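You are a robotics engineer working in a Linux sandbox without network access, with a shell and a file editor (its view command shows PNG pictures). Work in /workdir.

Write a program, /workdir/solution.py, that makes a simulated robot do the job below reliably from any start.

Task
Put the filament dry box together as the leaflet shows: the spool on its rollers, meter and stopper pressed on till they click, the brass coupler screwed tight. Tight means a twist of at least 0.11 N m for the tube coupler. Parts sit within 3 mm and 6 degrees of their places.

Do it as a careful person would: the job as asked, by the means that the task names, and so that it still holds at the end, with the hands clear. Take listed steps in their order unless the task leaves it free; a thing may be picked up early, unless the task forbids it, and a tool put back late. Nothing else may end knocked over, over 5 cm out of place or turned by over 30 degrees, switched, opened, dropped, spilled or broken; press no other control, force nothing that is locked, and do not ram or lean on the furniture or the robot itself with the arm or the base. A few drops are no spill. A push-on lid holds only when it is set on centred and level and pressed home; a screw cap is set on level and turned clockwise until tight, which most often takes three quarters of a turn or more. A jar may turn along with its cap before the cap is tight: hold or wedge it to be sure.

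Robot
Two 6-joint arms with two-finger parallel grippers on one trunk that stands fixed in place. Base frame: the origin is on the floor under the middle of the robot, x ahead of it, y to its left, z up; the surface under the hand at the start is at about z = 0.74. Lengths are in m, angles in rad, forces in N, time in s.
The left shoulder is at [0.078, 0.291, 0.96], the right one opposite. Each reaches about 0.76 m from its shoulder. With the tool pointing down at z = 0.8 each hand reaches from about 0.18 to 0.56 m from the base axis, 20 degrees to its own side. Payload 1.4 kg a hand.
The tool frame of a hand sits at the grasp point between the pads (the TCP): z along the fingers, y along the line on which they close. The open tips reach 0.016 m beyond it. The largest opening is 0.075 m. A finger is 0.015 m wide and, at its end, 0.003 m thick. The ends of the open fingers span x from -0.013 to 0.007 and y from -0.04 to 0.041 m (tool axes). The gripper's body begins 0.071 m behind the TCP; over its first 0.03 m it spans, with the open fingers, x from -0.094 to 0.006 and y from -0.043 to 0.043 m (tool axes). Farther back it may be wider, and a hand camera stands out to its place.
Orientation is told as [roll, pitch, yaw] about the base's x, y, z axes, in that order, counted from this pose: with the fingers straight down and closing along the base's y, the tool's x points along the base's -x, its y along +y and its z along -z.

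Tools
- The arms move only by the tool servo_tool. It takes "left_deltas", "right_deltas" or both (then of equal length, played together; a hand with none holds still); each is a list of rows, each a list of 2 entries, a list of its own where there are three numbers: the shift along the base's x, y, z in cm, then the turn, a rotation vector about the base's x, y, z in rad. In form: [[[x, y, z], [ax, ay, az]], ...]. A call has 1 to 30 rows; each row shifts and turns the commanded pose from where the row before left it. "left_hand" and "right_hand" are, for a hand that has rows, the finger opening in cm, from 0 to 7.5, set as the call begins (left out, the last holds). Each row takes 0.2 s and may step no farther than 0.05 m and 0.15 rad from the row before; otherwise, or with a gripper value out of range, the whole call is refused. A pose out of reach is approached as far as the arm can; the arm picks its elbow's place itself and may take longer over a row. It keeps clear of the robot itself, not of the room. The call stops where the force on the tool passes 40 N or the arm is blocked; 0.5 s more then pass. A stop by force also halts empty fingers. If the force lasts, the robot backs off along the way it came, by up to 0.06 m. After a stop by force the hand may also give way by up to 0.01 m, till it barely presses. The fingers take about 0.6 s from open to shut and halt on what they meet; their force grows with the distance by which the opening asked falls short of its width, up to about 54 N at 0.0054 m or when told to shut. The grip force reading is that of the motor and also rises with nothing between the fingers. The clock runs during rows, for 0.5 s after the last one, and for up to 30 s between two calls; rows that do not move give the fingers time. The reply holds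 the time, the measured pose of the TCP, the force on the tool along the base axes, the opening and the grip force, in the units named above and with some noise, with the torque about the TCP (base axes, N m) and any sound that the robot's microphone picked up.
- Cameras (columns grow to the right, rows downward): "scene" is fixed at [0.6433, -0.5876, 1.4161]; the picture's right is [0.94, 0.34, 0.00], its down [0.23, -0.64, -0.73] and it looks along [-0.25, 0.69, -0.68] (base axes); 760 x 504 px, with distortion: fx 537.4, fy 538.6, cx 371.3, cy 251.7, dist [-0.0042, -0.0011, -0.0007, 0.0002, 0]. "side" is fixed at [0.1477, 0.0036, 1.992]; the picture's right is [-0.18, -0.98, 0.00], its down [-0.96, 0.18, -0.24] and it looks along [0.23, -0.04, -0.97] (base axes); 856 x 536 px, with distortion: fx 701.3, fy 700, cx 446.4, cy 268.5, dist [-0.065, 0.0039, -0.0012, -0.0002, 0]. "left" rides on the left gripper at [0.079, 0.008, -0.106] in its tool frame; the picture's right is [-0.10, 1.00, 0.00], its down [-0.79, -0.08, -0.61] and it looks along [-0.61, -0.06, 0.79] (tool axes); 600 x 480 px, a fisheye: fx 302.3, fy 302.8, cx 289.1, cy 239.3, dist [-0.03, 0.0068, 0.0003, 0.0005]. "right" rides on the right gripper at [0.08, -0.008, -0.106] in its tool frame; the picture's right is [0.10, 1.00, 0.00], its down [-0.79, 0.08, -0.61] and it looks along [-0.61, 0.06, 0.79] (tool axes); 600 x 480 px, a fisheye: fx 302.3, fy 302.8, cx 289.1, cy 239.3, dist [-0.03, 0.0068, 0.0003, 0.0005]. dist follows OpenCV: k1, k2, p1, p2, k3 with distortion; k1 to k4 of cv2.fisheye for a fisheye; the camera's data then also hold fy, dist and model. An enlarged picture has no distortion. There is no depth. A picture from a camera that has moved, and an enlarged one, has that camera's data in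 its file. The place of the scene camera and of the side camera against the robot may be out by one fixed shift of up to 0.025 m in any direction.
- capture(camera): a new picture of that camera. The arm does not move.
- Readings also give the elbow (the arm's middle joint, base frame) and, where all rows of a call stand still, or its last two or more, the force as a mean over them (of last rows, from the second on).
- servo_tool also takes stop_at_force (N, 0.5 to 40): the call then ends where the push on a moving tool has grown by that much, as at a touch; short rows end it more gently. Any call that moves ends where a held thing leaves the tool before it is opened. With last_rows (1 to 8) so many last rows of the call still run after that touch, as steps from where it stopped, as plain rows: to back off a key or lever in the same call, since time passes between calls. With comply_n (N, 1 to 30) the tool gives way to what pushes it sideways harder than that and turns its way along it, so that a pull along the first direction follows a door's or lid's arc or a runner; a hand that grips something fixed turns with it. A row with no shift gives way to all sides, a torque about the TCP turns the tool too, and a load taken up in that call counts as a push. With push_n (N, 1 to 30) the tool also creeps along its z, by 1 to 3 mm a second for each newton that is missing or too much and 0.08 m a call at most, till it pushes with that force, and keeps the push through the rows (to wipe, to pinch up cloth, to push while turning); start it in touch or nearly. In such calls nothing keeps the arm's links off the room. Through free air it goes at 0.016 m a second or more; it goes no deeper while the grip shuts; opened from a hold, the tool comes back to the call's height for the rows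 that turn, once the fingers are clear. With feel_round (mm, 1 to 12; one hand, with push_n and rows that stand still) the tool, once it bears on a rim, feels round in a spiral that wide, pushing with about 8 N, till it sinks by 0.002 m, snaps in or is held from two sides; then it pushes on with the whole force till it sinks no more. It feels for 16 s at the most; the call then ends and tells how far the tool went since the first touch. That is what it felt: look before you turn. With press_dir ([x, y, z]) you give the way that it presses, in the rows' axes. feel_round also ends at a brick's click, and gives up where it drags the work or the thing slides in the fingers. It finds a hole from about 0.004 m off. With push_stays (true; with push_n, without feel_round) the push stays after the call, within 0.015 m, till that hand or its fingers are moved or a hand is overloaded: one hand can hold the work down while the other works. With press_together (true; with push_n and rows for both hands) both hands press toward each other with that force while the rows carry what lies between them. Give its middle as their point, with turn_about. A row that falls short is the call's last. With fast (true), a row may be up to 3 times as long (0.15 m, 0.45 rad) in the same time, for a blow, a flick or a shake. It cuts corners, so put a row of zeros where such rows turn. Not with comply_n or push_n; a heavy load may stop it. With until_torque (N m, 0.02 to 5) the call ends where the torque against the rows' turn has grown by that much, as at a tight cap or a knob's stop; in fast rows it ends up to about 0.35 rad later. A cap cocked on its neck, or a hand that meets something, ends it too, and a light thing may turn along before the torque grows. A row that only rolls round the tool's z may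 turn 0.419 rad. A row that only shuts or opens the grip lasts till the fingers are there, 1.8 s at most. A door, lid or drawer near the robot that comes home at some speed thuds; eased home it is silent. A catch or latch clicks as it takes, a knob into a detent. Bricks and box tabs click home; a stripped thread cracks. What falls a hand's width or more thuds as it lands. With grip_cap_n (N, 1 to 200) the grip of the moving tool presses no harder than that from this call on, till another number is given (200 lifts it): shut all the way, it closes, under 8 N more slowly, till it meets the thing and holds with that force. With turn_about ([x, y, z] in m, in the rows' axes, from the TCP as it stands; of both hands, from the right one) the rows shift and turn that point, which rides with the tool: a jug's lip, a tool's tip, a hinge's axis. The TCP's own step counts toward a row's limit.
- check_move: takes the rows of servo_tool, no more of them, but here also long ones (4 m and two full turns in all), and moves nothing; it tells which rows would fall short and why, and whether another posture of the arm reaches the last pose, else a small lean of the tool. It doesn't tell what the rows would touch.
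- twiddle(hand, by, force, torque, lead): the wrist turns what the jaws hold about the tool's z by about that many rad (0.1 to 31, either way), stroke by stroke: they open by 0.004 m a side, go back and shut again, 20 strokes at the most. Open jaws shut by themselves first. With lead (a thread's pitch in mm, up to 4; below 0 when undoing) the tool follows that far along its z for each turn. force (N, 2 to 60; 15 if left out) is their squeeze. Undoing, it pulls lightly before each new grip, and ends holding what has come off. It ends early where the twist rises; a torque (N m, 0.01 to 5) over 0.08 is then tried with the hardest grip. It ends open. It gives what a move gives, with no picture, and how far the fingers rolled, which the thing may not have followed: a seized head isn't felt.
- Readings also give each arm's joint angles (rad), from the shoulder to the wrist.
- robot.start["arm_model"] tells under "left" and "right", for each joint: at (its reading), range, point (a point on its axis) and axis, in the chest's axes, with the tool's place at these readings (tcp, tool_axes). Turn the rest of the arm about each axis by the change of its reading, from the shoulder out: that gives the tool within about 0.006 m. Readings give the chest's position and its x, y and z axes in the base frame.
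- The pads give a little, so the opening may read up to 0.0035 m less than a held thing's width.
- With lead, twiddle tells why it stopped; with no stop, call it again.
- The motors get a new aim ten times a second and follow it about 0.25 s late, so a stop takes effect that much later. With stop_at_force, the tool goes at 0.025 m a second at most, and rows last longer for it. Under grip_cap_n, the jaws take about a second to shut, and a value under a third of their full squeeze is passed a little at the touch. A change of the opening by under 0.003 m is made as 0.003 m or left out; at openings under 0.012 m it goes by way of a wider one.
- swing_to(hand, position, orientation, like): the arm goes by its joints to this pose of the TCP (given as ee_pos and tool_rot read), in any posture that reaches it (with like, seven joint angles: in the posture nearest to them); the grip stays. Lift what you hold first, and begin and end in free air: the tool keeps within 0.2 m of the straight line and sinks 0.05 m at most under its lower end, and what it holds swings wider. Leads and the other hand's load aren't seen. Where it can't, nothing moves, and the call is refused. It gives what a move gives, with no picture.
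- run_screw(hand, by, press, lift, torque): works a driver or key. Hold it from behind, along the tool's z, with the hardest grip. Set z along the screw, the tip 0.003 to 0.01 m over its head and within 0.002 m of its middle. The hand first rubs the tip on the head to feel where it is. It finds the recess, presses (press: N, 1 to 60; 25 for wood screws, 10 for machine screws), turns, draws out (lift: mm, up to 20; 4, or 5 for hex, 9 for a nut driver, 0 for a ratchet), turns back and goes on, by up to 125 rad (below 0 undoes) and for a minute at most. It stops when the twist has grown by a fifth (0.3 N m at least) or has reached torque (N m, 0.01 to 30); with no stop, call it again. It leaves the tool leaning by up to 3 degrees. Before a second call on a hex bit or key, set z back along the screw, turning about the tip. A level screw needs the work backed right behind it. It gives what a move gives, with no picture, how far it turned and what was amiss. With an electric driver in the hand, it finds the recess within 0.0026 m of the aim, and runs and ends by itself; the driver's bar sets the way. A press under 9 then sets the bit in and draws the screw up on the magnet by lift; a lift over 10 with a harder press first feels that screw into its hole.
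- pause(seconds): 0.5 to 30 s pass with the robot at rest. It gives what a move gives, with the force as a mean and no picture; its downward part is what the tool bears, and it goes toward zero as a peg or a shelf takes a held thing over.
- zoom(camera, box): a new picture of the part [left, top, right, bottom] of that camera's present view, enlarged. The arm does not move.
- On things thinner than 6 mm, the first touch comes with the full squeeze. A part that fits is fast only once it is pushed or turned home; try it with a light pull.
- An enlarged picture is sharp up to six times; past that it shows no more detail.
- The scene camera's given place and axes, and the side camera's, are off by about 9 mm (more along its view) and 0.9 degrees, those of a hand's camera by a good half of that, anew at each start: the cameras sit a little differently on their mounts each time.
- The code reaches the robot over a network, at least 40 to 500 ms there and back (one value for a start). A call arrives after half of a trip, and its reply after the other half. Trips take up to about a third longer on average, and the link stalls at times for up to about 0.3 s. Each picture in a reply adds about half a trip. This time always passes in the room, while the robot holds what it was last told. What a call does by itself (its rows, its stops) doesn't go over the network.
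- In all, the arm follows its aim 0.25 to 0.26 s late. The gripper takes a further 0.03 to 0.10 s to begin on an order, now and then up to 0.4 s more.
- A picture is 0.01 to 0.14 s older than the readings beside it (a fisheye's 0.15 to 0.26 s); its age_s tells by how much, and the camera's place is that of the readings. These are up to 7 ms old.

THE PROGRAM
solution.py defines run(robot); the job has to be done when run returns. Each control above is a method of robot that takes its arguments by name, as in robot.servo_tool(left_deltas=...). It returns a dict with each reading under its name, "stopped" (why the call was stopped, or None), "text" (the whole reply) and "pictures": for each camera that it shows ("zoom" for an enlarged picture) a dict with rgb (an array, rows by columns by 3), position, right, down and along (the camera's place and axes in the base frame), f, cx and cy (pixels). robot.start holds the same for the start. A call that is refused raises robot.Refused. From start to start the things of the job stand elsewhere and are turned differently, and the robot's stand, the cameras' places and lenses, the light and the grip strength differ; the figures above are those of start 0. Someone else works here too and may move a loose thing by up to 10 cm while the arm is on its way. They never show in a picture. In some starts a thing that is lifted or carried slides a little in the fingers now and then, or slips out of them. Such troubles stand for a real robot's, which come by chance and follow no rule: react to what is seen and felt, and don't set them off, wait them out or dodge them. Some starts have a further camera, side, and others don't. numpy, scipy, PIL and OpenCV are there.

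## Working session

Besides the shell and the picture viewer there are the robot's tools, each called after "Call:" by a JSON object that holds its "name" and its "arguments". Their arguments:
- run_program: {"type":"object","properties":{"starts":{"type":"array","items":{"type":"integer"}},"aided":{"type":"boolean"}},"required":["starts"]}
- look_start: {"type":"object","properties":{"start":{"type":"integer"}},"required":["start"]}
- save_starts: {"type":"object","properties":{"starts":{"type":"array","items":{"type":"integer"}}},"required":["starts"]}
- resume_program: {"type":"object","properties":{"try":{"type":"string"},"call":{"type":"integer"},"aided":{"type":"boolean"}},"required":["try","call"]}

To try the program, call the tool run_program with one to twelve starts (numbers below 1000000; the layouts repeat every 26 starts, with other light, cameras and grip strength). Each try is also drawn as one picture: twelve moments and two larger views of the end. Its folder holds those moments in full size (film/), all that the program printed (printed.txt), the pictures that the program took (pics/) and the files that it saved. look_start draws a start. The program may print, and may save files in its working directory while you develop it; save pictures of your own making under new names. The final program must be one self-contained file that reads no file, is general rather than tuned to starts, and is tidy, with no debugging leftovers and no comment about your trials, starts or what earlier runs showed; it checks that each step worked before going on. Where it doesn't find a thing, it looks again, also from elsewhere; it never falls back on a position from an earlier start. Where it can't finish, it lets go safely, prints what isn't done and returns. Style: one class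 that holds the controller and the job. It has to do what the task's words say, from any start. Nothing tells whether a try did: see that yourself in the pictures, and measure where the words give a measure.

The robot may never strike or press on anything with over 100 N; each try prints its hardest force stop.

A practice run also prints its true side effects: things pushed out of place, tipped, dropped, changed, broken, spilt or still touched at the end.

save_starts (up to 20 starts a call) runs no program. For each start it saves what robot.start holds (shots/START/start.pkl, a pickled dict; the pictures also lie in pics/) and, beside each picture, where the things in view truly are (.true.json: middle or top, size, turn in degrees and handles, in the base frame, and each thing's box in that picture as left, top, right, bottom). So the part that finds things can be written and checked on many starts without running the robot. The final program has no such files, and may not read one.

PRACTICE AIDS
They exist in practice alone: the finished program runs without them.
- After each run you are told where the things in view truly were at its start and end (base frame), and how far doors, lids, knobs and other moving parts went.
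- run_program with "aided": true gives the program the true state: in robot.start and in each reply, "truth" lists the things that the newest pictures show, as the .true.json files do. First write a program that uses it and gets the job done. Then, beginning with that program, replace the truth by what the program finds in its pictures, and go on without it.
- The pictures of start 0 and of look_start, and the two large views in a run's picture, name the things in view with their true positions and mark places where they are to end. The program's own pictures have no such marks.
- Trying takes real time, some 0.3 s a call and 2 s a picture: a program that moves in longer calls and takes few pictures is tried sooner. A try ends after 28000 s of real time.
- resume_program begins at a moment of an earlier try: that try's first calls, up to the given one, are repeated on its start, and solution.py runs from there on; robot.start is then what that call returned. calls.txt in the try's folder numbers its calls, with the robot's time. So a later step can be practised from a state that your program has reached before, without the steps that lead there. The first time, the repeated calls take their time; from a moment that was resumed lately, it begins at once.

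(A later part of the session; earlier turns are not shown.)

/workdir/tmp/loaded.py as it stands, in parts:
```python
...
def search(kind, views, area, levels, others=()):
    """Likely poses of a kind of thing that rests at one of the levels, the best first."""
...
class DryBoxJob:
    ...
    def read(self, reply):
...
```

View /workdir/tmp/m.png

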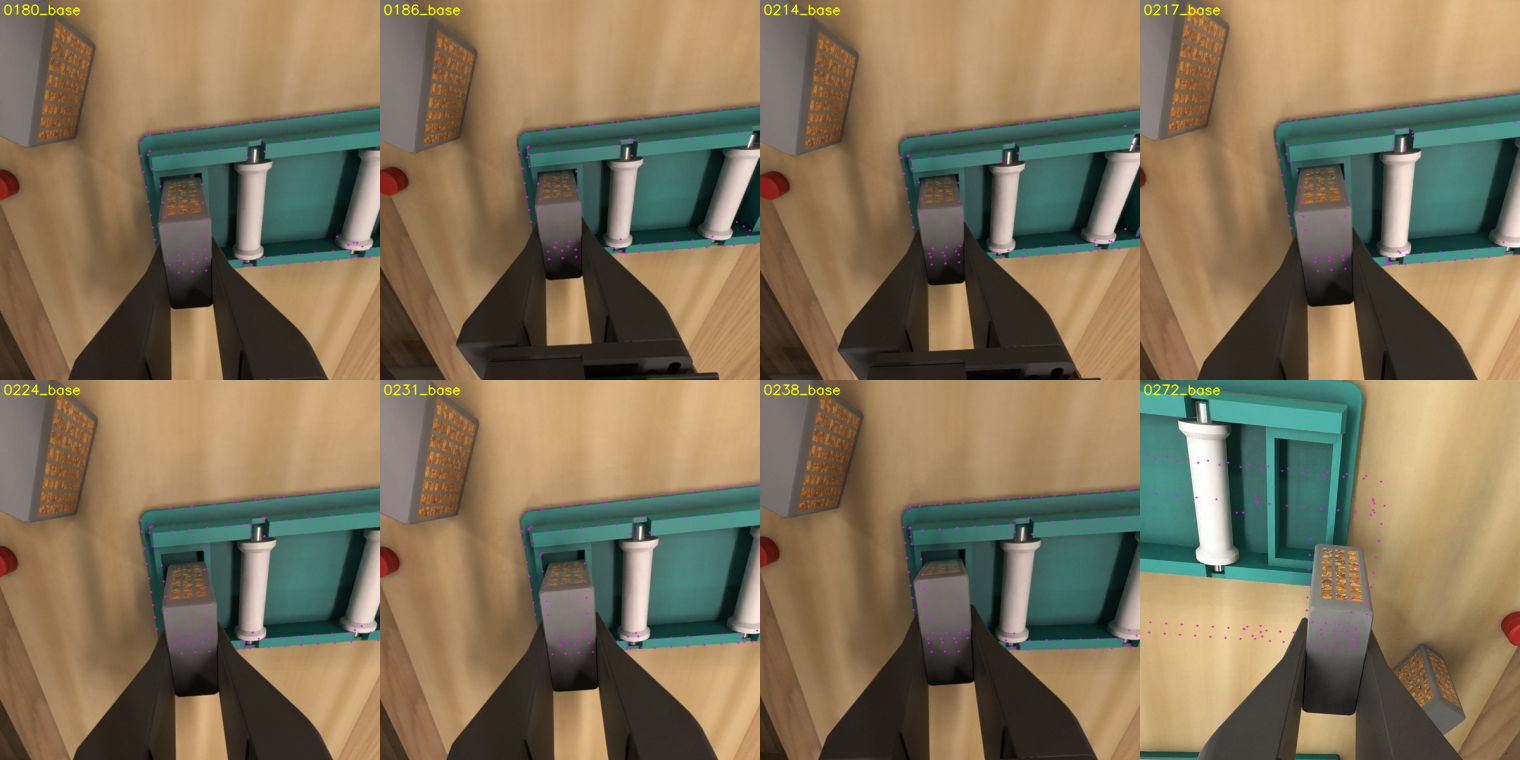

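```bash
cd /workdir; cat > tmp/ent.py <<'EOF'
import re,glob,ast,numpy as np,collections
SE={'roller':22,'cartridge':36.5,'spool':79}
rows=collections.defaultdict(list); low=[]
for f in sorted(glob.glob('runs/*/log.txt')):
    run=f.split('/')[1]
    if int(run[:3])<30: continue
    cur=None
    L=open(f,errors='ignore').read().split('\n')
    for i,l in enumerate(L):
        m=re.search(r'\] TAKE (\w+)',l)
        if m: cur=m.group(1)
        m=re.search(r'entered (\w+) \[\s*([-\d.]+)\s+([-\d.]+)\s*\] ([\d.]+)deg (\[.*\])',l)
        if m and cur and 'refit' in L[i-1]:
            T=ast.literal_eval(m.group(5))
            rows[cur].append((m.group(1),float(m.group(2)),float(m.group(3)),float(m.group(4)),T,run))
for k,R in rows.items():
    print('==',k,len(R), 'true:',sum(r[0]=='True' for r in R),'z pct',np.percentile([r[2] for r in R if r[0]=='True'],[50,90,99,100]))
    for r in sorted([r for r in R if r[0]=='False'],key=lambda r:r[2])[:22]:
        T=min(r[4],key=lambda t:abs(t[0][1])+abs(abs(t[0][0])-{'roller':36,'cartridge':78}.get(k,0))) if r[4] else None
        print('   ',r[1:4],T,r[5])
EOF
python3 tmp/ent.py
```

```text
== roller 225 true: 194 z pct [0.6   5.57  6.107 6.3  ]
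    (0.3, 7.9, 0.2) ([35.0, 1.4, 22.5], 0.0, 22) 039_start1
    (2.5, 9.5, 3.4) ([36.4, 1.2, 31.5], 2.0, 16) 049_start149
    (1.9, 11.0, 10.9) ([35.1, 2.8, 33.5], 0.0, 13) 031_start34
    (0.9, 12.4, 5.6) ([-35.0, -0.4, 22.5], 0.0, 11) 034_start39
    (0.5, 13.0, 5.9) ([36.4, 1.2, 34.5], 2.0, 14) 030_start19
    (1.7, 13.2, 6.0) ([36.0, -1.3, 22.5], 180.0, 56) 051_start164
    (0.7, 14.3, 2.9) ([36.0, 0.7, 36.5], 180.0, 14) 030_start24
    (1.6, 14.7, 4.8) ([35.0, 0.8, 22.5], 0.0, 11) 034_start30
    (2.4, 14.7, 2.9) ([36.2, 2.9, 36.5], 180.0, 170) 049_start142
    (3.2, 15.1, 2.2) ([36.2, 2.9, 37.5], 180.0, 171) 049_start142
    (3.2, 15.4, 2.6) ([34.8, 3.8, 37.5], 181.0, 27) 031_start35
    (2.3, 15.4, 1.3) ([36.1, -0.1, 22.5], 0.0, 11) 034_start55
    (1.9, 15.5, 2.0) ([-36.0, -1.4, 22.5], 0.0, 11) 034_start39
    (2.8, 15.5, 1.7) ([35.3, -4.2, 37.5], 0.0, 2) 037_start81
    (2.4, 15.6, 3.1) ([36.0, 1.0, 22.5], 0.0, 169) 032_start28
    (3.0, 15.6, 2.9) ([36.0, 0.7, 22.5], 0.0, 11) 034_start30
    (4.6, 15.6, 1.0) ([35.8, 4.2, 37.5], 180.0, 171) 049_start142
    (4.1, 15.6, 1.1) ([36.0, 0.7, 22.5], 0.0, 11) 049_start147
    (6.5, 15.6, 2.5) ([34.7, 7.0, 37.5], 181.0, 36) 051_start167
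    (2.7, 15.8, 1.4) ([36.0, 0.4, 22.5], -1.0, 11) 031_start51
    (2.8, 15.9, 1.2) ([37.1, -0.1, 22.5], 180.0, 34) 031_start35
    (1.5, 15.9, 0.7) ([36.0, 1.3, 22.5], 0.0, 11) 031_start46
== cartridge 194 true: 184 z pct [1.4   2.74  5.819 6.5  ]
    (1.1, 7.2, 0.9) ([78.4, 1.2, 38.5], 180.0, 3) 051_start170
    (0.9, 7.2, 0.8) ([78.3, 0.2, 38.5], 180.0, 3) 051_start170
    (0.9, 7.2, 0.6) ([79.4, 1.1, 38.5], 180.0, 3) 051_start170
    (1.6, 16.1, 0.4) ([77.0, 2.0, 51.5], 1.0, 1) 051_start165
    (4.8, 16.4, 1.0) ([79.0, 1.1, 37.5], 1.0, 0) 037_start81
    (4.6, 19.2, 1.6) ([96.8, -40.6, 58.5], 0.0, 10) 051_start170
    (5.7, 19.3, 1.1) ([95.7, -42.5, 58.5], 0.0, 8) 051_start170
    (2.0, 20.2, 0.9) ([99.3, -35.8, 58.5], 0.0, 7) 051_start170
    (1.3, 20.3, 0.6) ([99.4, -33.8, 59.5], 0.0, 7) 051_start170
    (1.5, 20.4, 0.6) ([99.4, -33.8, 59.5], 0.0, 7) 051_start170
== spool 85 true: 84 z pct [0.65  1.97  2.851 3.1  ]
    (1.8, 4.8, 0.9) ([-2.9, 1.2, 81.5], 1.0, 31) 030_start11
== hood 136 true: 112 z pct [0.75  1.6   4.145 4.2  ]
    (5.6, 2.0, 3.6) ([4.0, -0.3, 96.5], 0.0, 3) 031_start42
    (5.1, 3.4, 1.6) ([4.0, 0.8, 97.5], 0.0, 3) 031_start42
    (10.0, 6.1, 2.8) ([6.5, -3.9, 101.5], -1.0, 5) 031_start42
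    (0.8, 6.8, 1.7) ([13.9, -1.9, 102.5], 1.0, 6) 031_start42
    (0.1, 7.5, 1.1) ([12.9, -1.8, 104.5], 1.0, 5) 031_start42
    (1.9, 17.3, 0.5) ([-0.2, -2.0, 109.5], 180.0, 1) 037_start37
    (1.3, 17.4, 0.6) ([-0.4, -5.0, 112.5], 180.0, 1) 037_start37
    (0.8, 19.3, 0.3) ([-4.0, 0.8, 111.5], 0.0, 1) 043_start3
    (0.2, 19.6, 1.2) ([0.0, 1.0, 112.5], 178.0, 0) 048_start145
    (4.0, 20.7, 0.9) ([0.9, -3.0, 110.5], 180.0, 1) 030_start24
    (3.5, 21.3, 0.7) ([5.9, -3.1, 113.5], 179.0, 0) 036_start4
    (0.5, 21.5, 0.4) ([-1.0, 1.0, 113.5], -1.0, 1) 049_start147
    (6.9, 21.6, 1.2) ([1.0, -1.0, 116.5], 1.0, 3) 031_start42
    (1.1, 21.6, 0.4) ([1.0, -1.0, 114.5], 0.0, 2) 051_start169
    (3.0, 21.7, 0.5) ([-2.2, 2.9, 114.5], 0.0, 1) 049_start150
    (3.2, 22.2, 0.4) ([-3.0, -0.1, 114.5], -180.0, 1) 034_start39
    (3.1, 22.2, 0.8) ([-3.0, 7.0, 113.5], 180.0, 0) 049_start145
    (1.8, 22.2, 0.3) ([-2.0, 4.0, 113.5], 180.0, 0) 049_start145
    (1.8, 22.3, 0.7) ([-1.0, 4.0, 113.5], 180.0, 0) 049_start145
    (2.3, 22.8, 0.8) ([-1.0, 6.0, 113.5], 180.0, 1) 049_start145
    (1.9, 22.8, 0.8) ([-1.0, 6.0, 113.5], 180.0, 1) 049_start145
    (2.6, 24.4, 0.9) ([3.0, -4.0, 113.5], 179.0, 1) 037_start54
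== stopper 99 true: 71 z pct [2.3  3.3  4.56 4.7 ]
    (0.3, 5.3, 0.7) ([45.0, -23.0, 166.5], -49.0, 2) 032_start26
    (1.1, 6.1, 0.7) ([-45.2, 22.7, 165.5], -234.0, 3) 044_start14
    (0.5, 6.1, 0.1) ([46.6, -22.8, 165.5], -49.0, 0) 051_start169
    (1.2, 6.2, 0.9) ([-44.3, 21.6, 165.5], 162.0, 3) 041_start24
    (0.7, 7.2, 0.5) ([47.0, -19.2, 166.5], -79.0, 1) 030_start5
    (2.0, 7.5, 0.6) ([47.2, -23.3, 166.5], 54.0, 0) 030_start5
    (1.8, 7.5, 0.9) ([46.2, -23.1, 166.5], 54.0, 0) 030_start5
    (1.1, 7.6, 0.8) ([46.2, -23.1, 166.5], 54.0, 0) 030_start5
    (1.2, 7.6, 0.8) ([45.4, -21.9, 166.5], 54.0, 0) 030_start5
    (2.3, 7.7, 0.5) ([48.4, -22.5, 166.5], 133.0, 0) 030_start5
    (0.5, 7.7, 0.6) ([46.6, -21.2, 166.5], 134.0, 0) 030_start5
    (0.8, 7.8, 1.3) ([45.4, -21.9, 166.5], 132.0, 1) 030_start5
    (2.0, 7.8, 1.0) ([47.4, -22.3, 166.5], 133.0, 1) 030_start5
    (4.1, 7.8, 1.6) ([49.8, -20.8, 166.5], -138.0, 1) 030_start5
    (3.7, 7.8, 1.2) ([48.8, -20.6, 166.5], -138.0, 1) 030_start5
    (4.2, 7.8, 1.6) ([50.0, -19.8, 166.5], -138.0, 1) 030_start5
    (3.8, 7.8, 1.3) ([49.0, -19.6, 166.5], -138.0, 1) 030_start5
    (1.5, 8.0, 1.6) ([-45.6, 23.8, 166.5], 73.0, 1) 044_start7
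    (0.7, 8.2, 1.0) ([45.0, -23.9, 166.5], -8.0, 2) 030_start5
    (0.2, 8.2, 1.2) ([45.2, -22.9, 166.5], -8.0, 1) 030_start5
    (0.2, 8.2, 0.9) ([45.2, -22.9, 166.5], -9.0, 1) 030_start5
    (0.5, 8.4, 1.6) ([45.4, -23.1, 166.5], -8.0, 1) 030_start5
== meter 99 true: 73 z pct [1.7   3.3   3.656 3.8  ]
    (0.4, 3.9, 1.3) ([64.0, 0.5, 165.5], 180.0, 3) 030_start19
    (0.9, 4.1, 0.2) ([64.8, -0.7, 166.5], 180.0, 2) 030_start19
    (0.5, 4.1, 1.2) ([65.0, 0.3, 166.5], 180.0, 3) 030_start19
    (0.5, 4.2, 0.6) ([65.0, 0.3, 166.5], 180.0, 2) 030_start19
    (1.4, 4.4, 3.1) ([-63.3, -0.5, 164.5], 1.0, 6) 048_start144
    (1.5, 4.5, 1.1) ([63.0, 3.0, 165.5], 180.0, 1) 048_start146
    (1.1, 4.7, 0.5) ([62.0, 2.0, 165.5], 180.0, 1) 048_start145
    (3.8, 5.2, 0.4) ([65.0, -4.0, 166.5], 180.0, 1) 032_start28
    (0.4, 5.3, 2.3) ([62.2, 2.7, 164.5], 180.0, 3) 037_start59
    (1.7, 5.5, 0.3) ([-65.0, -1.0, 166.5], 0.0, 1) 049_start151
    (1.6, 5.6, 1.0) ([65.1, -0.5, 166.5], 178.0, 1) 049_start141
    (0.9, 5.7, 1.6) ([65.1, -1.5, 165.5], 178.0, 2) 049_start141
    (1.1, 5.8, 0.5) ([65.2, -1.6, 166.5], 179.0, 1) 034_start61
    (0.8, 5.9, 0.5) ([61.9, -4.2, 166.5], 179.0, 1) 034_start30
    (0.4, 6.0, 1.3) ([61.9, -3.2, 166.5], 179.0, 2) 034_start30
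    (0.6, 6.0, 0.4) ([64.2, -1.6, 166.5], 180.0, 1) 034_start61
    (0.4, 6.2, 0.4) ([61.9, -4.2, 166.5], 180.0, 1) 034_start30
    (1.8, 6.2, 0.7) ([-63.0, 0.9, 163.5], 50.0, 179) 041_start0
    (0.2, 6.3, 0.7) ([61.9, -3.2, 166.5], 179.0, 1) 034_start30
    (0.4, 6.3, 0.8) ([64.1, -1.5, 166.5], 179.0, 1) 049_start141
    (0.9, 6.4, 0.6) ([61.1, 0.8, 165.5], 180.0, 1) 037_start59
    (2.3, 6.4, 0.7) ([67.0, -2.7, 166.5], 178.0, 1) 049_start141
== coupler 80 true: 73 z pct [4.   4.6  5.74 6.1 ]
    (6.0, 8.1, 1.5) ([79.5, 25.6, 169.5], 265.0, 4) 043_start16
    (3.1, 8.4, 8.6) ([66.3, 15.8, 167.5], 30.0, 11) 051_start164
    (4.7, 8.8, 3.3) ([74.4, 22.7, 169.5], -28.0, 5) 044_start25
    (3.1, 8.9, 0.8) ([-78.5, -14.3, 168.5], 73.0, 3) 030_start24
    (1.7, 8.9, 1.1) ([68.3, 16.8, 168.5], 33.0, 2) 051_start164
    (2.0, 9.0, 0.6) ([-78.8, -12.8, 168.5], 333.0, 0) 044_start14
    (1.7, 9.4, 1.5) ([79.3, 16.2, 168.5], -38.0, 1) 043_start3
```

```bash
cd /workdir; cat > tmp/trk.py <<'EOF'
import re,glob,ast,numpy as np,collections
rows=[]; tot=collections.Counter()
for f in sorted(glob.glob('runs/*/log.txt')):
    run=f.split('/')[1]
    if int(run[:3])<30: continue
    cur=None; moved=''
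    L=[l for l in open(f,errors='ignore').read().split('\n') if not l.startswith(' ')]
    for i,l in enumerate(L):
        m=re.search(r'\] TAKE (\w+)',l)
        if m: cur=m.group(1)
        m=re.search(r'MOVED (base|hood)',l)
        if m: moved=m.group(1)
        if re.search(r'FIND (base|hood)',l): moved=''
        m=re.search(r'\[(\d+) .*refit (base|hood) sup ([\d.]+) seen ([\d.]+)',l)
        if m and 'hold open' in L[i-1]:
            tot[cur]+=1
            if float(m.group(3))<0.16: rows.append((run,cur,m.group(2),int(m.group(1)),float(m.group(3)),float(m.group(4)),moved))
print(tot)
last=None
for r in rows:
    if r[:2]!=last: print(); print(*r[:3],end=': ')
    print(f'{r[3]}:{r[4]}/{r[5]}{"M" if r[6] else ""}',end=' '); last=r[:2]
EOF
python3 tmp/trk.py | cut -c1-330
```

```text
Counter({'roller': 1062, 'hood': 1031, 'cartridge': 1030, 'meter': 502, 'spool': 500, 'stopper': 485, 'coupler': 405})

030_start11 spool base: 258:0.0/0.0 261:0.02/0.01 264:0.12/0.02 276:0.0/0.0 297:0.1/0.01 320:0.11/0.01 
030_start11 hood base: 346:0.0/0.0 349:0.0/0.0 352:0.0/0.0 355:0.0/0.0 358:0.04/0.06 364:0.0/0.0 371:0.0/0.0 378:0.0/0.0 381:0.0/0.0 387:0.0/0.03 
030_start19 hood base: 293:0.0/0.0 296:0.0/0.0 299:0.0/0.0 302:0.0/0.0 305:0.0/0.0 312:0.0/0.0 315:0.0/0.0 323:0.0/0.0 
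030_start20 hood base: 274:0.0/0.0 277:0.0/0.0 280:0.0/0.0 283:0.04/0.02 286:0.04/0.04 292:0.03/0.02 300:0.06/0.07 
030_start24 hood base: 257:0.0/0.0 260:0.0/0.0 263:0.0/0.0 266:0.01/0.02 269:0.02/0.02 275:0.02/0.02 280:0.04/0.02 283:0.01/0.02 290:0.02/0.02 299:0.02/0.07 
030_start25 hood base: 282:0.0/0.0 285:0.0/0.0 288:0.0/0.0 291:0.0/0.01 294:0.02/0.04 298:0.05/0.01 306:0.06/0.06 
030_start5 hood base: 249:0.0/0.01 252:0.04/0.01 
030_start7 hood base: 303:0.06/0.01 306:0.07/0.01 312:0.0/0.0 315:0.01/0.01 322:0.04/0.02 328:0.09/0.03 
031_start27 hood base: 332:0.0/0.0 335:0.0/0.0 338:0.15/0.04 
031_start31 hood base: 273:0.0/0.01M 276:0.0/0.0M 279:0.0/0.01M 282:0.01/0.03M 
031_start34 hood base: 360:0.0/0.01 363:0.0/0.0 369:0.05/0.06 
031_start35 spool base: 333:0.13/0.02 336:0.09/0.01 
031_start35 hood base: 373:0.0/0.0 376:0.0/0.0 379:0.0/0.0 382:0.01/0.04 385:0.0/0.03 392:0.05/0.02 397:0.03/0.02 400:0.04/0.02 407:0.11/0.08 
031_start36 hood base: 283:0.0/0.0 286:0.0/0.0 289:0.0/0.0 292:0.02/0.02 295:0.04/0.05 302:0.08/0.02 306:0.08/0.02 
031_start42 roller base: 97:0.02/0.22M 
031_start42 hood base: 378:0.1/0.03 381:0.11/0.03 560:0.08/0.01 563:0.06/0.01 569:0.13/0.12 572:0.03/0.1 677:0.15/0.03 773:0.14/0.03 823:0.1/0.05 826:0.1/0.05 856:0.11/0.11 863:0.08/0.1 870:0.08/0.09 
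031_start46 hood base: 343:0.0/0.0 346:0.0/0.0 349:0.0/0.0 352:0.03/0.01 355:0.03/0.05 361:0.06/0.02 368:0.15/0.08 
031_start51 hood base: 307:0.0/0.0 310:0.0/0.0 313:0.0/0.0 316:0.0/0.01 319:0.01/0.02 322:0.01/0.01 331:0.03/0.06 
032_start26 hood base: 311:0.0/0.0 314:0.0/0.0 317:0.0/0.0 320:0.0/0.01 323:0.0/0.01 327:0.01/0.01 336:0.05/0.07 
032_start28 hood base: 290:0.0/0.0 293:0.0/0.0 296:0.0/0.0 299:0.0/0.01 302:0.02/0.02 309:0.0/0.01 313:0.0/0.01 321:0.02/0.06 
032_start49 hood base: 333:0.0/0.0 336:0.0/0.0 339:0.0/0.0 342:0.0/0.01 345:0.0/0.01 352:0.0/0.01 358:0.0/0.01 365:0.02/0.07 
032_start62 hood base: 250:0.0/0.0 253:0.0/0.0 256:0.11/0.02 259:0.05/0.04 
034_start30 hood base: 352:0.0/0.0 355:0.0/0.0 358:0.09/0.01 361:0.13/0.05 
034_start44 hood base: 229:0.0/0.0 232:0.0/0.0 235:0.0/0.0 238:0.0/0.0 241:0.0/0.0 248:0.0/0.0 253:0.0/0.0 260:0.0/0.0 
034_start45 hood base: 268:0.0/0.0 271:0.0/0.0 274:0.0/0.0 277:0.0/0.0 280:0.0/0.0 287:0.0/0.0 293:0.0/0.0 300:0.0/0.0 
034_start53 hood base: 303:0.0/0.01M 306:0.0/0.0M 309:0.15/0.03M 312:0.06/0.06M 342:0.09/0.1M 
034_start60 hood base: 309:0.0/0.0 312:0.0/0.0 315:0.01/0.01 318:0.06/0.03 321:0.02/0.04 327:0.03/0.04 
034_start61 hood base: 347:0.0/0.0 350:0.0/0.0 353:0.0/0.0 356:0.05/0.01 359:0.04/0.06 366:0.04/0.02 
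036_start0 hood base: 126:0.0/0.0 129:0.0/0.0 
036_start4 hood base: 175:0.09/0.15 208:0.01/0.07 211:0.01/0.09 214:0.13/0.16 217:0.11/0.18 220:0.05/0.19 224:0.03/0.19 228:0.03/0.16 231:0.04/0.21 238:0.04/0.16 244:0.07/0.2 250:0.12/0.24 
037_start37 spool base: 271:0.1/0.01 274:0.08/0.01 
037_start37 hood base: 343:0.0/0.0 346:0.0/0.0 349:0.0/0.0 352:0.0/0.01 355:0.01/0.03 362:0.0/0.02 366:0.0/0.01 371:0.0/0.02 374:0.0/0.02 381:0.0/0.01 387:0.0/0.02 394:0.0/0.01 401:0.0/0.01 408:0.0/0.01 419:0.0/0.02 422:0.0/0.01 429:0.0/0.01 436:0.0/0.01 442:0.0/0.01 449:0.02/0.05 
037_start50 hood base: 241:0.0/0.0 244:0.0/0.0 247:0.0/0.0 250:0.0/0.01 253:0.02/0.02 256:0.0/0.02 264:0.02/0.06 
037_start54 hood base: 247:0.0/0.0 250:0.0/0.0 253:0.0/0.0 256:0.02/0.02 259:0.02/0.02 262:0.02/0.03 266:0.03/0.02 269:0.01/0.04 273:0.02/0.02 282:0.04/0.08 
037_start59 hood base: 344:0.0/0.0 347:0.0/0.0 350:0.05/0.01 353:0.01/0.01 356:0.02/0.01 362:0.0/0.01 370:0.01/0.03 
037_start66 hood base: 284:0.01/0.01 287:0.02/0.01 
037_start73 hood base: 258:0.0/0.01 261:0.0/0.01 264:0.14/0.02 
037_start81 hood base: 405:0.0/0.0 408:0.0/0.0 411:0.0/0.0 414:0.0/0.0 417:0.0/0.0 422:0.0/0.0 429:0.0/0.0 
039_start0 hood base: 334:0.0/0.0 337:0.0/0.0 340:0.0/0.0 343:0.08/0.02 346:0.09/0.03 353:0.09/0.02 360:0.09/0.03 364:0.09/0.03 
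039_start1 cartridge base: 322:0.13/0.01M 
039_start106 cartridge base: 354:0.03/0.06 357:0.03/0.07 364:0.0/0.03 371:0.02/0.02 378:0.13/0.09 385:0.1/0.08 391:0.11/0.09 397:0.13/0.07 
039_start106 hood base: 459:0.0/0.0 462:0.0/0.0 465:0.0/0.0 468:0.01/0.01 471:0.01/0.02 478:0.01/0.01 485:0.01/0.02 490:0.01/0.02 499:0.01/0.07 
039_start110 hood base: 330:0.0/0.01 333:0.0/0.01 336:0.1/0.01 339:0.05/0.03 
039_start13 hood base: 257:0.0/0.0 260:0.0/0.0 263:0.0/0.0 266:0.0/0.0 269:0.0/0.01 276:0.0/0.0 283:0.05/0.04 
039_start21 hood base: 254:0.05/0.01 257:0.13/0.02 
041_start0 hood base: 484:0.0/0.0 487:0.0/0.0 490:0.0/0.0 493:0.0/0.01 496:0.0/0.02 503:0.0/0.0 510:0.0/0.0 517:0.0/0.0 523:0.0/0.0 530:0.0/0.0 
041_start14 hood base: 501:0.0/0.0 504:0.0/0.0 507:0.0/0.0 510:0.03/0.02 513:0.14/0.04 525:0.15/0.05 528:0.15/0.04 
041_start24 hood base: 498:0.0/0.0 501:0.0/0.0 504:0.0/0.0 507:0.0/0.02 510:0.03/0.06 517:0.02/0.03 524:0.04/0.02 531:0.01/0.02 534:0.01/0.02 
042_start10 cartridge base: 278:0.1/0.03M 
043_start11 hood base: 54:0.0/0.0 57:0.0/0.0 63:0.05/0.15 66:0.05/0.16 73:0.05/0.16 79:0.1/0.17 
043_start18 hood base: 48:0.0/0.0 51:0.0/0.0 54:0.0/0.0 57:0.0/0.0 60:0.0/0.0 63:0.0/0.0 70:0.0/0.0 
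043_start21 hood base: 63:0.15/0.2 
043_start22 hood base: 59:0.07/0.04 62:0.08/0.04 65:0.03/0.05 68:0.01/0.04 71:0.0/0.04 76:0.0/0.04 84:0.02/0.06 
043_start25 hood base: 52:0.0/0.0 55:0.0/0.01 
043_start3 hood base: 77:0.0/0.0 80:0.0/0.0 83:0.0/0.0 86:0.0/0.0 89:0.0/0.0 96:0.0/0.0 99:0.0/0.0 104:0.0/0.0 107:0.0/0.0 110:0.0/0.0 116:0.0/0.0 
043_start9 hood base: 69:0.0/0.0 72:0.0/0.0 81:0.15/0.14 
044_start14 stopper hood: 339:0.1/0.14 
044_start20 hood base: 113:0.14/0.18 116:0.12/0.21 119:0.11/0.19 
044_start22 hood base: 86:0.12/0.19 89:0.08/0.19 93:0.09/0.2 
044_start25 hood base: 49:0.0/0.0 
044_start3 hood base: 73:0.0/0.0 76:0.0/0.0 79:0.0/0.0 82:0.0/0.0 85:0.0/0.0 88:0.0/0.0 94:0.0/0.0 
044_start7 hood base: 97:0.1/0.03 100:0.05/0.05 
044_start9 hood base: 70:0.0/0.0 73:0.0/0.0 82:0.13/0.15 89:0.14/0.16 
048_start133 hood base: 410:0.0/0.0 413:0.0/0.0 416:0.0/0.0 419:0.0/0.0 422:0.0/0.0 425:0.0/0.0 433:0.0/0.0 
048_start140 hood base: 250:0.0/0.0 253:0.0/0.0 256:0.0/0.0 259:0.04/0.03 262:0.02/0.04 267:0.04/0.04 
048_start141 spool base: 248:0.0/0.0 
048_start141 hood base: 290:0.0/0.0 293:0.0/0.0 296:0.0/0.0 299:0.0/0.01 333:0.0/0.0 336:0.0/0.0 339:0.0/0.0 342:0.0/0.01 345:0.0/0.01 352:0.0/0.01 358:0.0/0.01 365:0.0/0.06 
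048_start144 hood base: 295:0.01/0.01 298:0.0/0.01 301:0.1/0.01 
048_start145 hood base: 276:0.0/0.01 279:0.0/0.0 282:0.13/0.02 334:0.05/0.03 341:0.13/0.04 
048_start146 roller base: 99:0.05/0.22M 
048_start146 hood base: 358:0.0/0.0 361:0.0/0.0 364:0.0/0.0 367:0.01/0.01 402:0.0/0.0 405:0.0/0.0 408:0.0/0.0 411:0.0/0.01 414:0.0/0.01 420:0.0/0.01 423:0.0/0.01 430:0.01/0.06 
048_start149 hood base: 404:0.0/0.0 407:0.0/0.0 410:0.0/0.0 413:0.0/0.0 451:0.01/0.01 454:0.03/0.01 
048_start150 hood base: 317:0.0/0.0 320:0.0/0.0 323:0.0/0.0 326:0.0/0.01 329:0.05/0.03 332:0.02/0.02 338:0.11/0.08 
049_start140 hood base: 318:0.0/0.0 321:0.0/0.0 324:0.0/0.0 327:0.03/0.02 330:0.03/0.03 337:0.05/0.03 343:0.04/0.03 408:0.03/0.02 
049_start141 spool base: 447:0.07/0.01 
049_start141 hood base: 522:0.0/0.0 525:0.0/0.0 528:0.0/0.0 531:0.0/0.01 534:0.0/0.02 541:0.0/0.01 544:0.0/0.01 552:0.0/0.06 586:0.0/0.0 589:0.0/0.0 592:0.0/0.0 595:0.0/0.0 598:0.0/0.0 603:0.0/0.0 611:0.0/0.01 1125:0.0/0.0 1128:0.0/0.0 1131:0.0/0.0 1134:0.0/0.01 1137:0.0/0.03 1144:0.0/0.01 1148:0.0/0.01 1156:0.01/0.06 
049_start142 hood base: 446:0.02/0.01 449:0.0/0.0 452:0.13/0.02 524:0.09/0.01 527:0.09/0.01 
049_start145 hood base: 320:0.0/0.01 323:0.0/0.0 326:0.12/0.02 380:0.0/0.01 383:0.0/0.01 386:0.04/0.02 389:0.02/0.04 392:0.04/0.09 399:0.15/0.05 406:0.03/0.04 411:0.03/0.04 414:0.04/0.05 421:0.04/0.04 424:0.05/0.04 429:0.05/0.04 432:0.04/0.09 439:0.05/0.05 444:0.05/0.04 449:0.03/0.05 452:0.02/0.05 456:0.03/0.05 461:0.05/0.04 464
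049_start147 hood base: 334:0.02/0.1 337:0.01/0.09 342:0.02/0.09 
049_start149 hood base: 448:0.0/0.0 451:0.0/0.0 454:0.0/0.0 457:0.0/0.0 460:0.0/0.0 463:0.0/0.0 470:0.0/0.0 507:0.03/0.01 510:0.13/0.01 970:0.12/0.01 
049_start150 hood base: 407:0.0/0.0 410:0.0/0.0 413:0.0/0.0 416:0.02/0.01 419:0.05/0.02 422:0.06/0.02 429:0.09/0.07 459:0.07/0.01 946:0.02/0.03 949:0.1/0.04 
049_start151 hood base: 332:0.0/0.0 335:0.0/0.0 338:0.0/0.0 341:0.04/0.03 344:0.15/0.07 351:0.05/0.03 392:0.03/0.02 395:0.13/0.02 401:0.06/0.1 955:0.01/0.06 
051_start153 hood base: 311:0.0/0.0 314:0.0/0.0 317:0.0/0.0 320:0.04/0.03 323:0.01/0.03 326:0.05/0.03 
051_start165 hood base: 418:0.0/0.0 421:0.0/0.0 424:0.0/0.0 427:0.0/0.0 430:0.0/0.01 434:0.0/0.0 441:0.01/0.02 
051_start166 hood base: 230:0.0/0.0 233:0.0/0.0 236:0.0/0.0 239:0.0/0.01 242:0.04/0.03 249:0.04/0.02 256:0.04/0.02 
051_start168 hood base: 245:0.1/0.01 248:0.09/0.01 
051_start170 cartridge base: 272:0.01/0.1M 275:0.01/0.11M 282:0.01/0.11M 289:0.01/0.11M 296:0.02/0.11M 303:0.04/0.11M 310:0.01/0.11M 320:0.01/0.11M 323:0.03/0.11M 330:0.01/0.11M 337:0.02/0.11M 344:0.04/0.11M 351:0.03/0.1M 358:0.04/0.11M 368:0.03/0.12M 371:0.02/0.12M 378:0.02/0.11M 383:0.04/0.1M 388:0.03/0.11M 391:0.02/0.11M 398:
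051_start170 hood base: 635:0.0/0.0 638:0.0/0.0 641:0.0/0.0 644:0.01/0.02 647:0.0/0.02 652:0.01/0.02 660:0.08/0.07 
051_start171 hood base: 246:0.0/0.01 249:0.0/0.01 252:0.02/0.02 255:0.06/0.05 258:0.03/0.07 
051_start172 roller base: 95:0.03/0.19M 
051_start172 cartridge base: 269:0.12/0.01 
051_start172 hood base: 361:0.0/0.0 364:0.0/0.0 367:0.04/0.01 370:0.11/0.02 379:0.13/0.03 
051_start173 hood base: 243:0.02/0.1 246:0.02/0.1 249:0.03/0.1 
051_start179 hood base: 229:0.0/0.0 232:0.0/0.0 235:0.01/0.01 238:0.03/0.03 241:0.01/0.03 248:0.02/0.03 255:0.01/0.04 262:0.04/0.02 268:0.04/0.03 
```

```bash
cd /workdir; for s in 153 179; do echo == $s; grep -v '^ ' runs/051_start$s/log.txt | cut -c1-260 | grep -B7 -A3 -i "out of reach" | head -90; done; grep -l "out of reach" runs/0[3-5]*/printed.txt runs/0[3-5]*/log.txt 2>/dev/null | sed 's/runs.//; s/.printed.txt//; s/.log.txt//' | sort -u | tr '\n' ' '
```

```text
== 153
[23 61s]   fingers left 0.78 [-0.8 -8.5 -2.   2.3  1.5  5.4]
[26 67s]   fingers left 0.82 [-0.9 -8.5 -2.4  1.4  3.   6.3]
[38 99s] checkpoint survey
[38 99s] TAKE stopper left cost 3.64 width 17 tilt 25 to board
[41 140s]   refit stopper sup 0.69 seen 0.58 moved [  -2.7   -1.5    5.7    2.5 -106.6   -2.2]
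[43 143s]   settle [ 5.2 -0.   0.7] -> [ 0.5  0.3  0.4 -8.  28.2  3.9] 1 steps
[45 145s]   refit stopper sup 0.00 seen 0.00 moved [0. 0. 0. 0. 0. 0.]
[49 150s]   !! ["left hand out of reach, approached as far as the arm can: row 1 (row 1: the arm would meet the robot's body; short by 0.004 m and 0.0 rad)"]
Trying again: the left arm was stopped (out of reach).
[53 156s] TAKE stopper left cost 3.86 width 17 tilt 27 to board
[55 182s]   refit stopper sup 0.67 seen 0.67 moved [  0.5   0.6   0.1  13.6 -31.4  10.1]
[58 188s]   settle [ 2.9 -1.2  1.4] -> [-0.9  0.9 -1.1  2.6 10.3 -3.7] 2 steps
[60 189s]   refit stopper sup 0.00 seen 0.00 moved [0. 0. 0. 0. 0. 0.]
[65 196s]   !! ["left hand out of reach, approached as far as the arm can: row 1 (row 1: the arm would meet the robot's body; short by 0.004 m and 0.017 rad)"]
Trying again: the left arm was stopped (out of reach).
[69 202s] TAKE stopper left cost 4.52 width 17 tilt 33 to board
[71 229s]   refit stopper sup 0.65 seen 0.66 moved [ 0.8 -0.7  0.9 13.5 23.6 -5.8]
[73 233s]   settle [ 3.  -1.1  2.5] -> [ -0.5   0.    1.7 -15.3  11.2  -2.5] 1 steps
[75 235s]   refit stopper sup 0.57 seen 0.17 moved [-1.  -0.2 -1.7  0.1 27.1 -8.5]
[77 238s]   !! ["left hand out of reach, approached as far as the arm can: row 1 (row 1: the arm would meet the robot's body; short by 0.008 m and 0.017 rad)"]
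Trying again: the left arm was stopped (out of reach).
[81 244s] TAKE stopper left cost 4.71 width 17 tilt 27 to board
[83 271s]   refit stopper sup 0.77 seen 0.67 moved [ -0.4   1.    1.5  37.9 -33.3   6.1]
[87 277s]   settle [ 2.3 -1.   2.6] -> [ -0.1   0.4  -0.8 -10.5  10.    2.5] 3 steps
== 179
031_start31 032_start49 037_start59 037_start73 041_start14 043_start25 049_start140 050_start153 051_start153 
```

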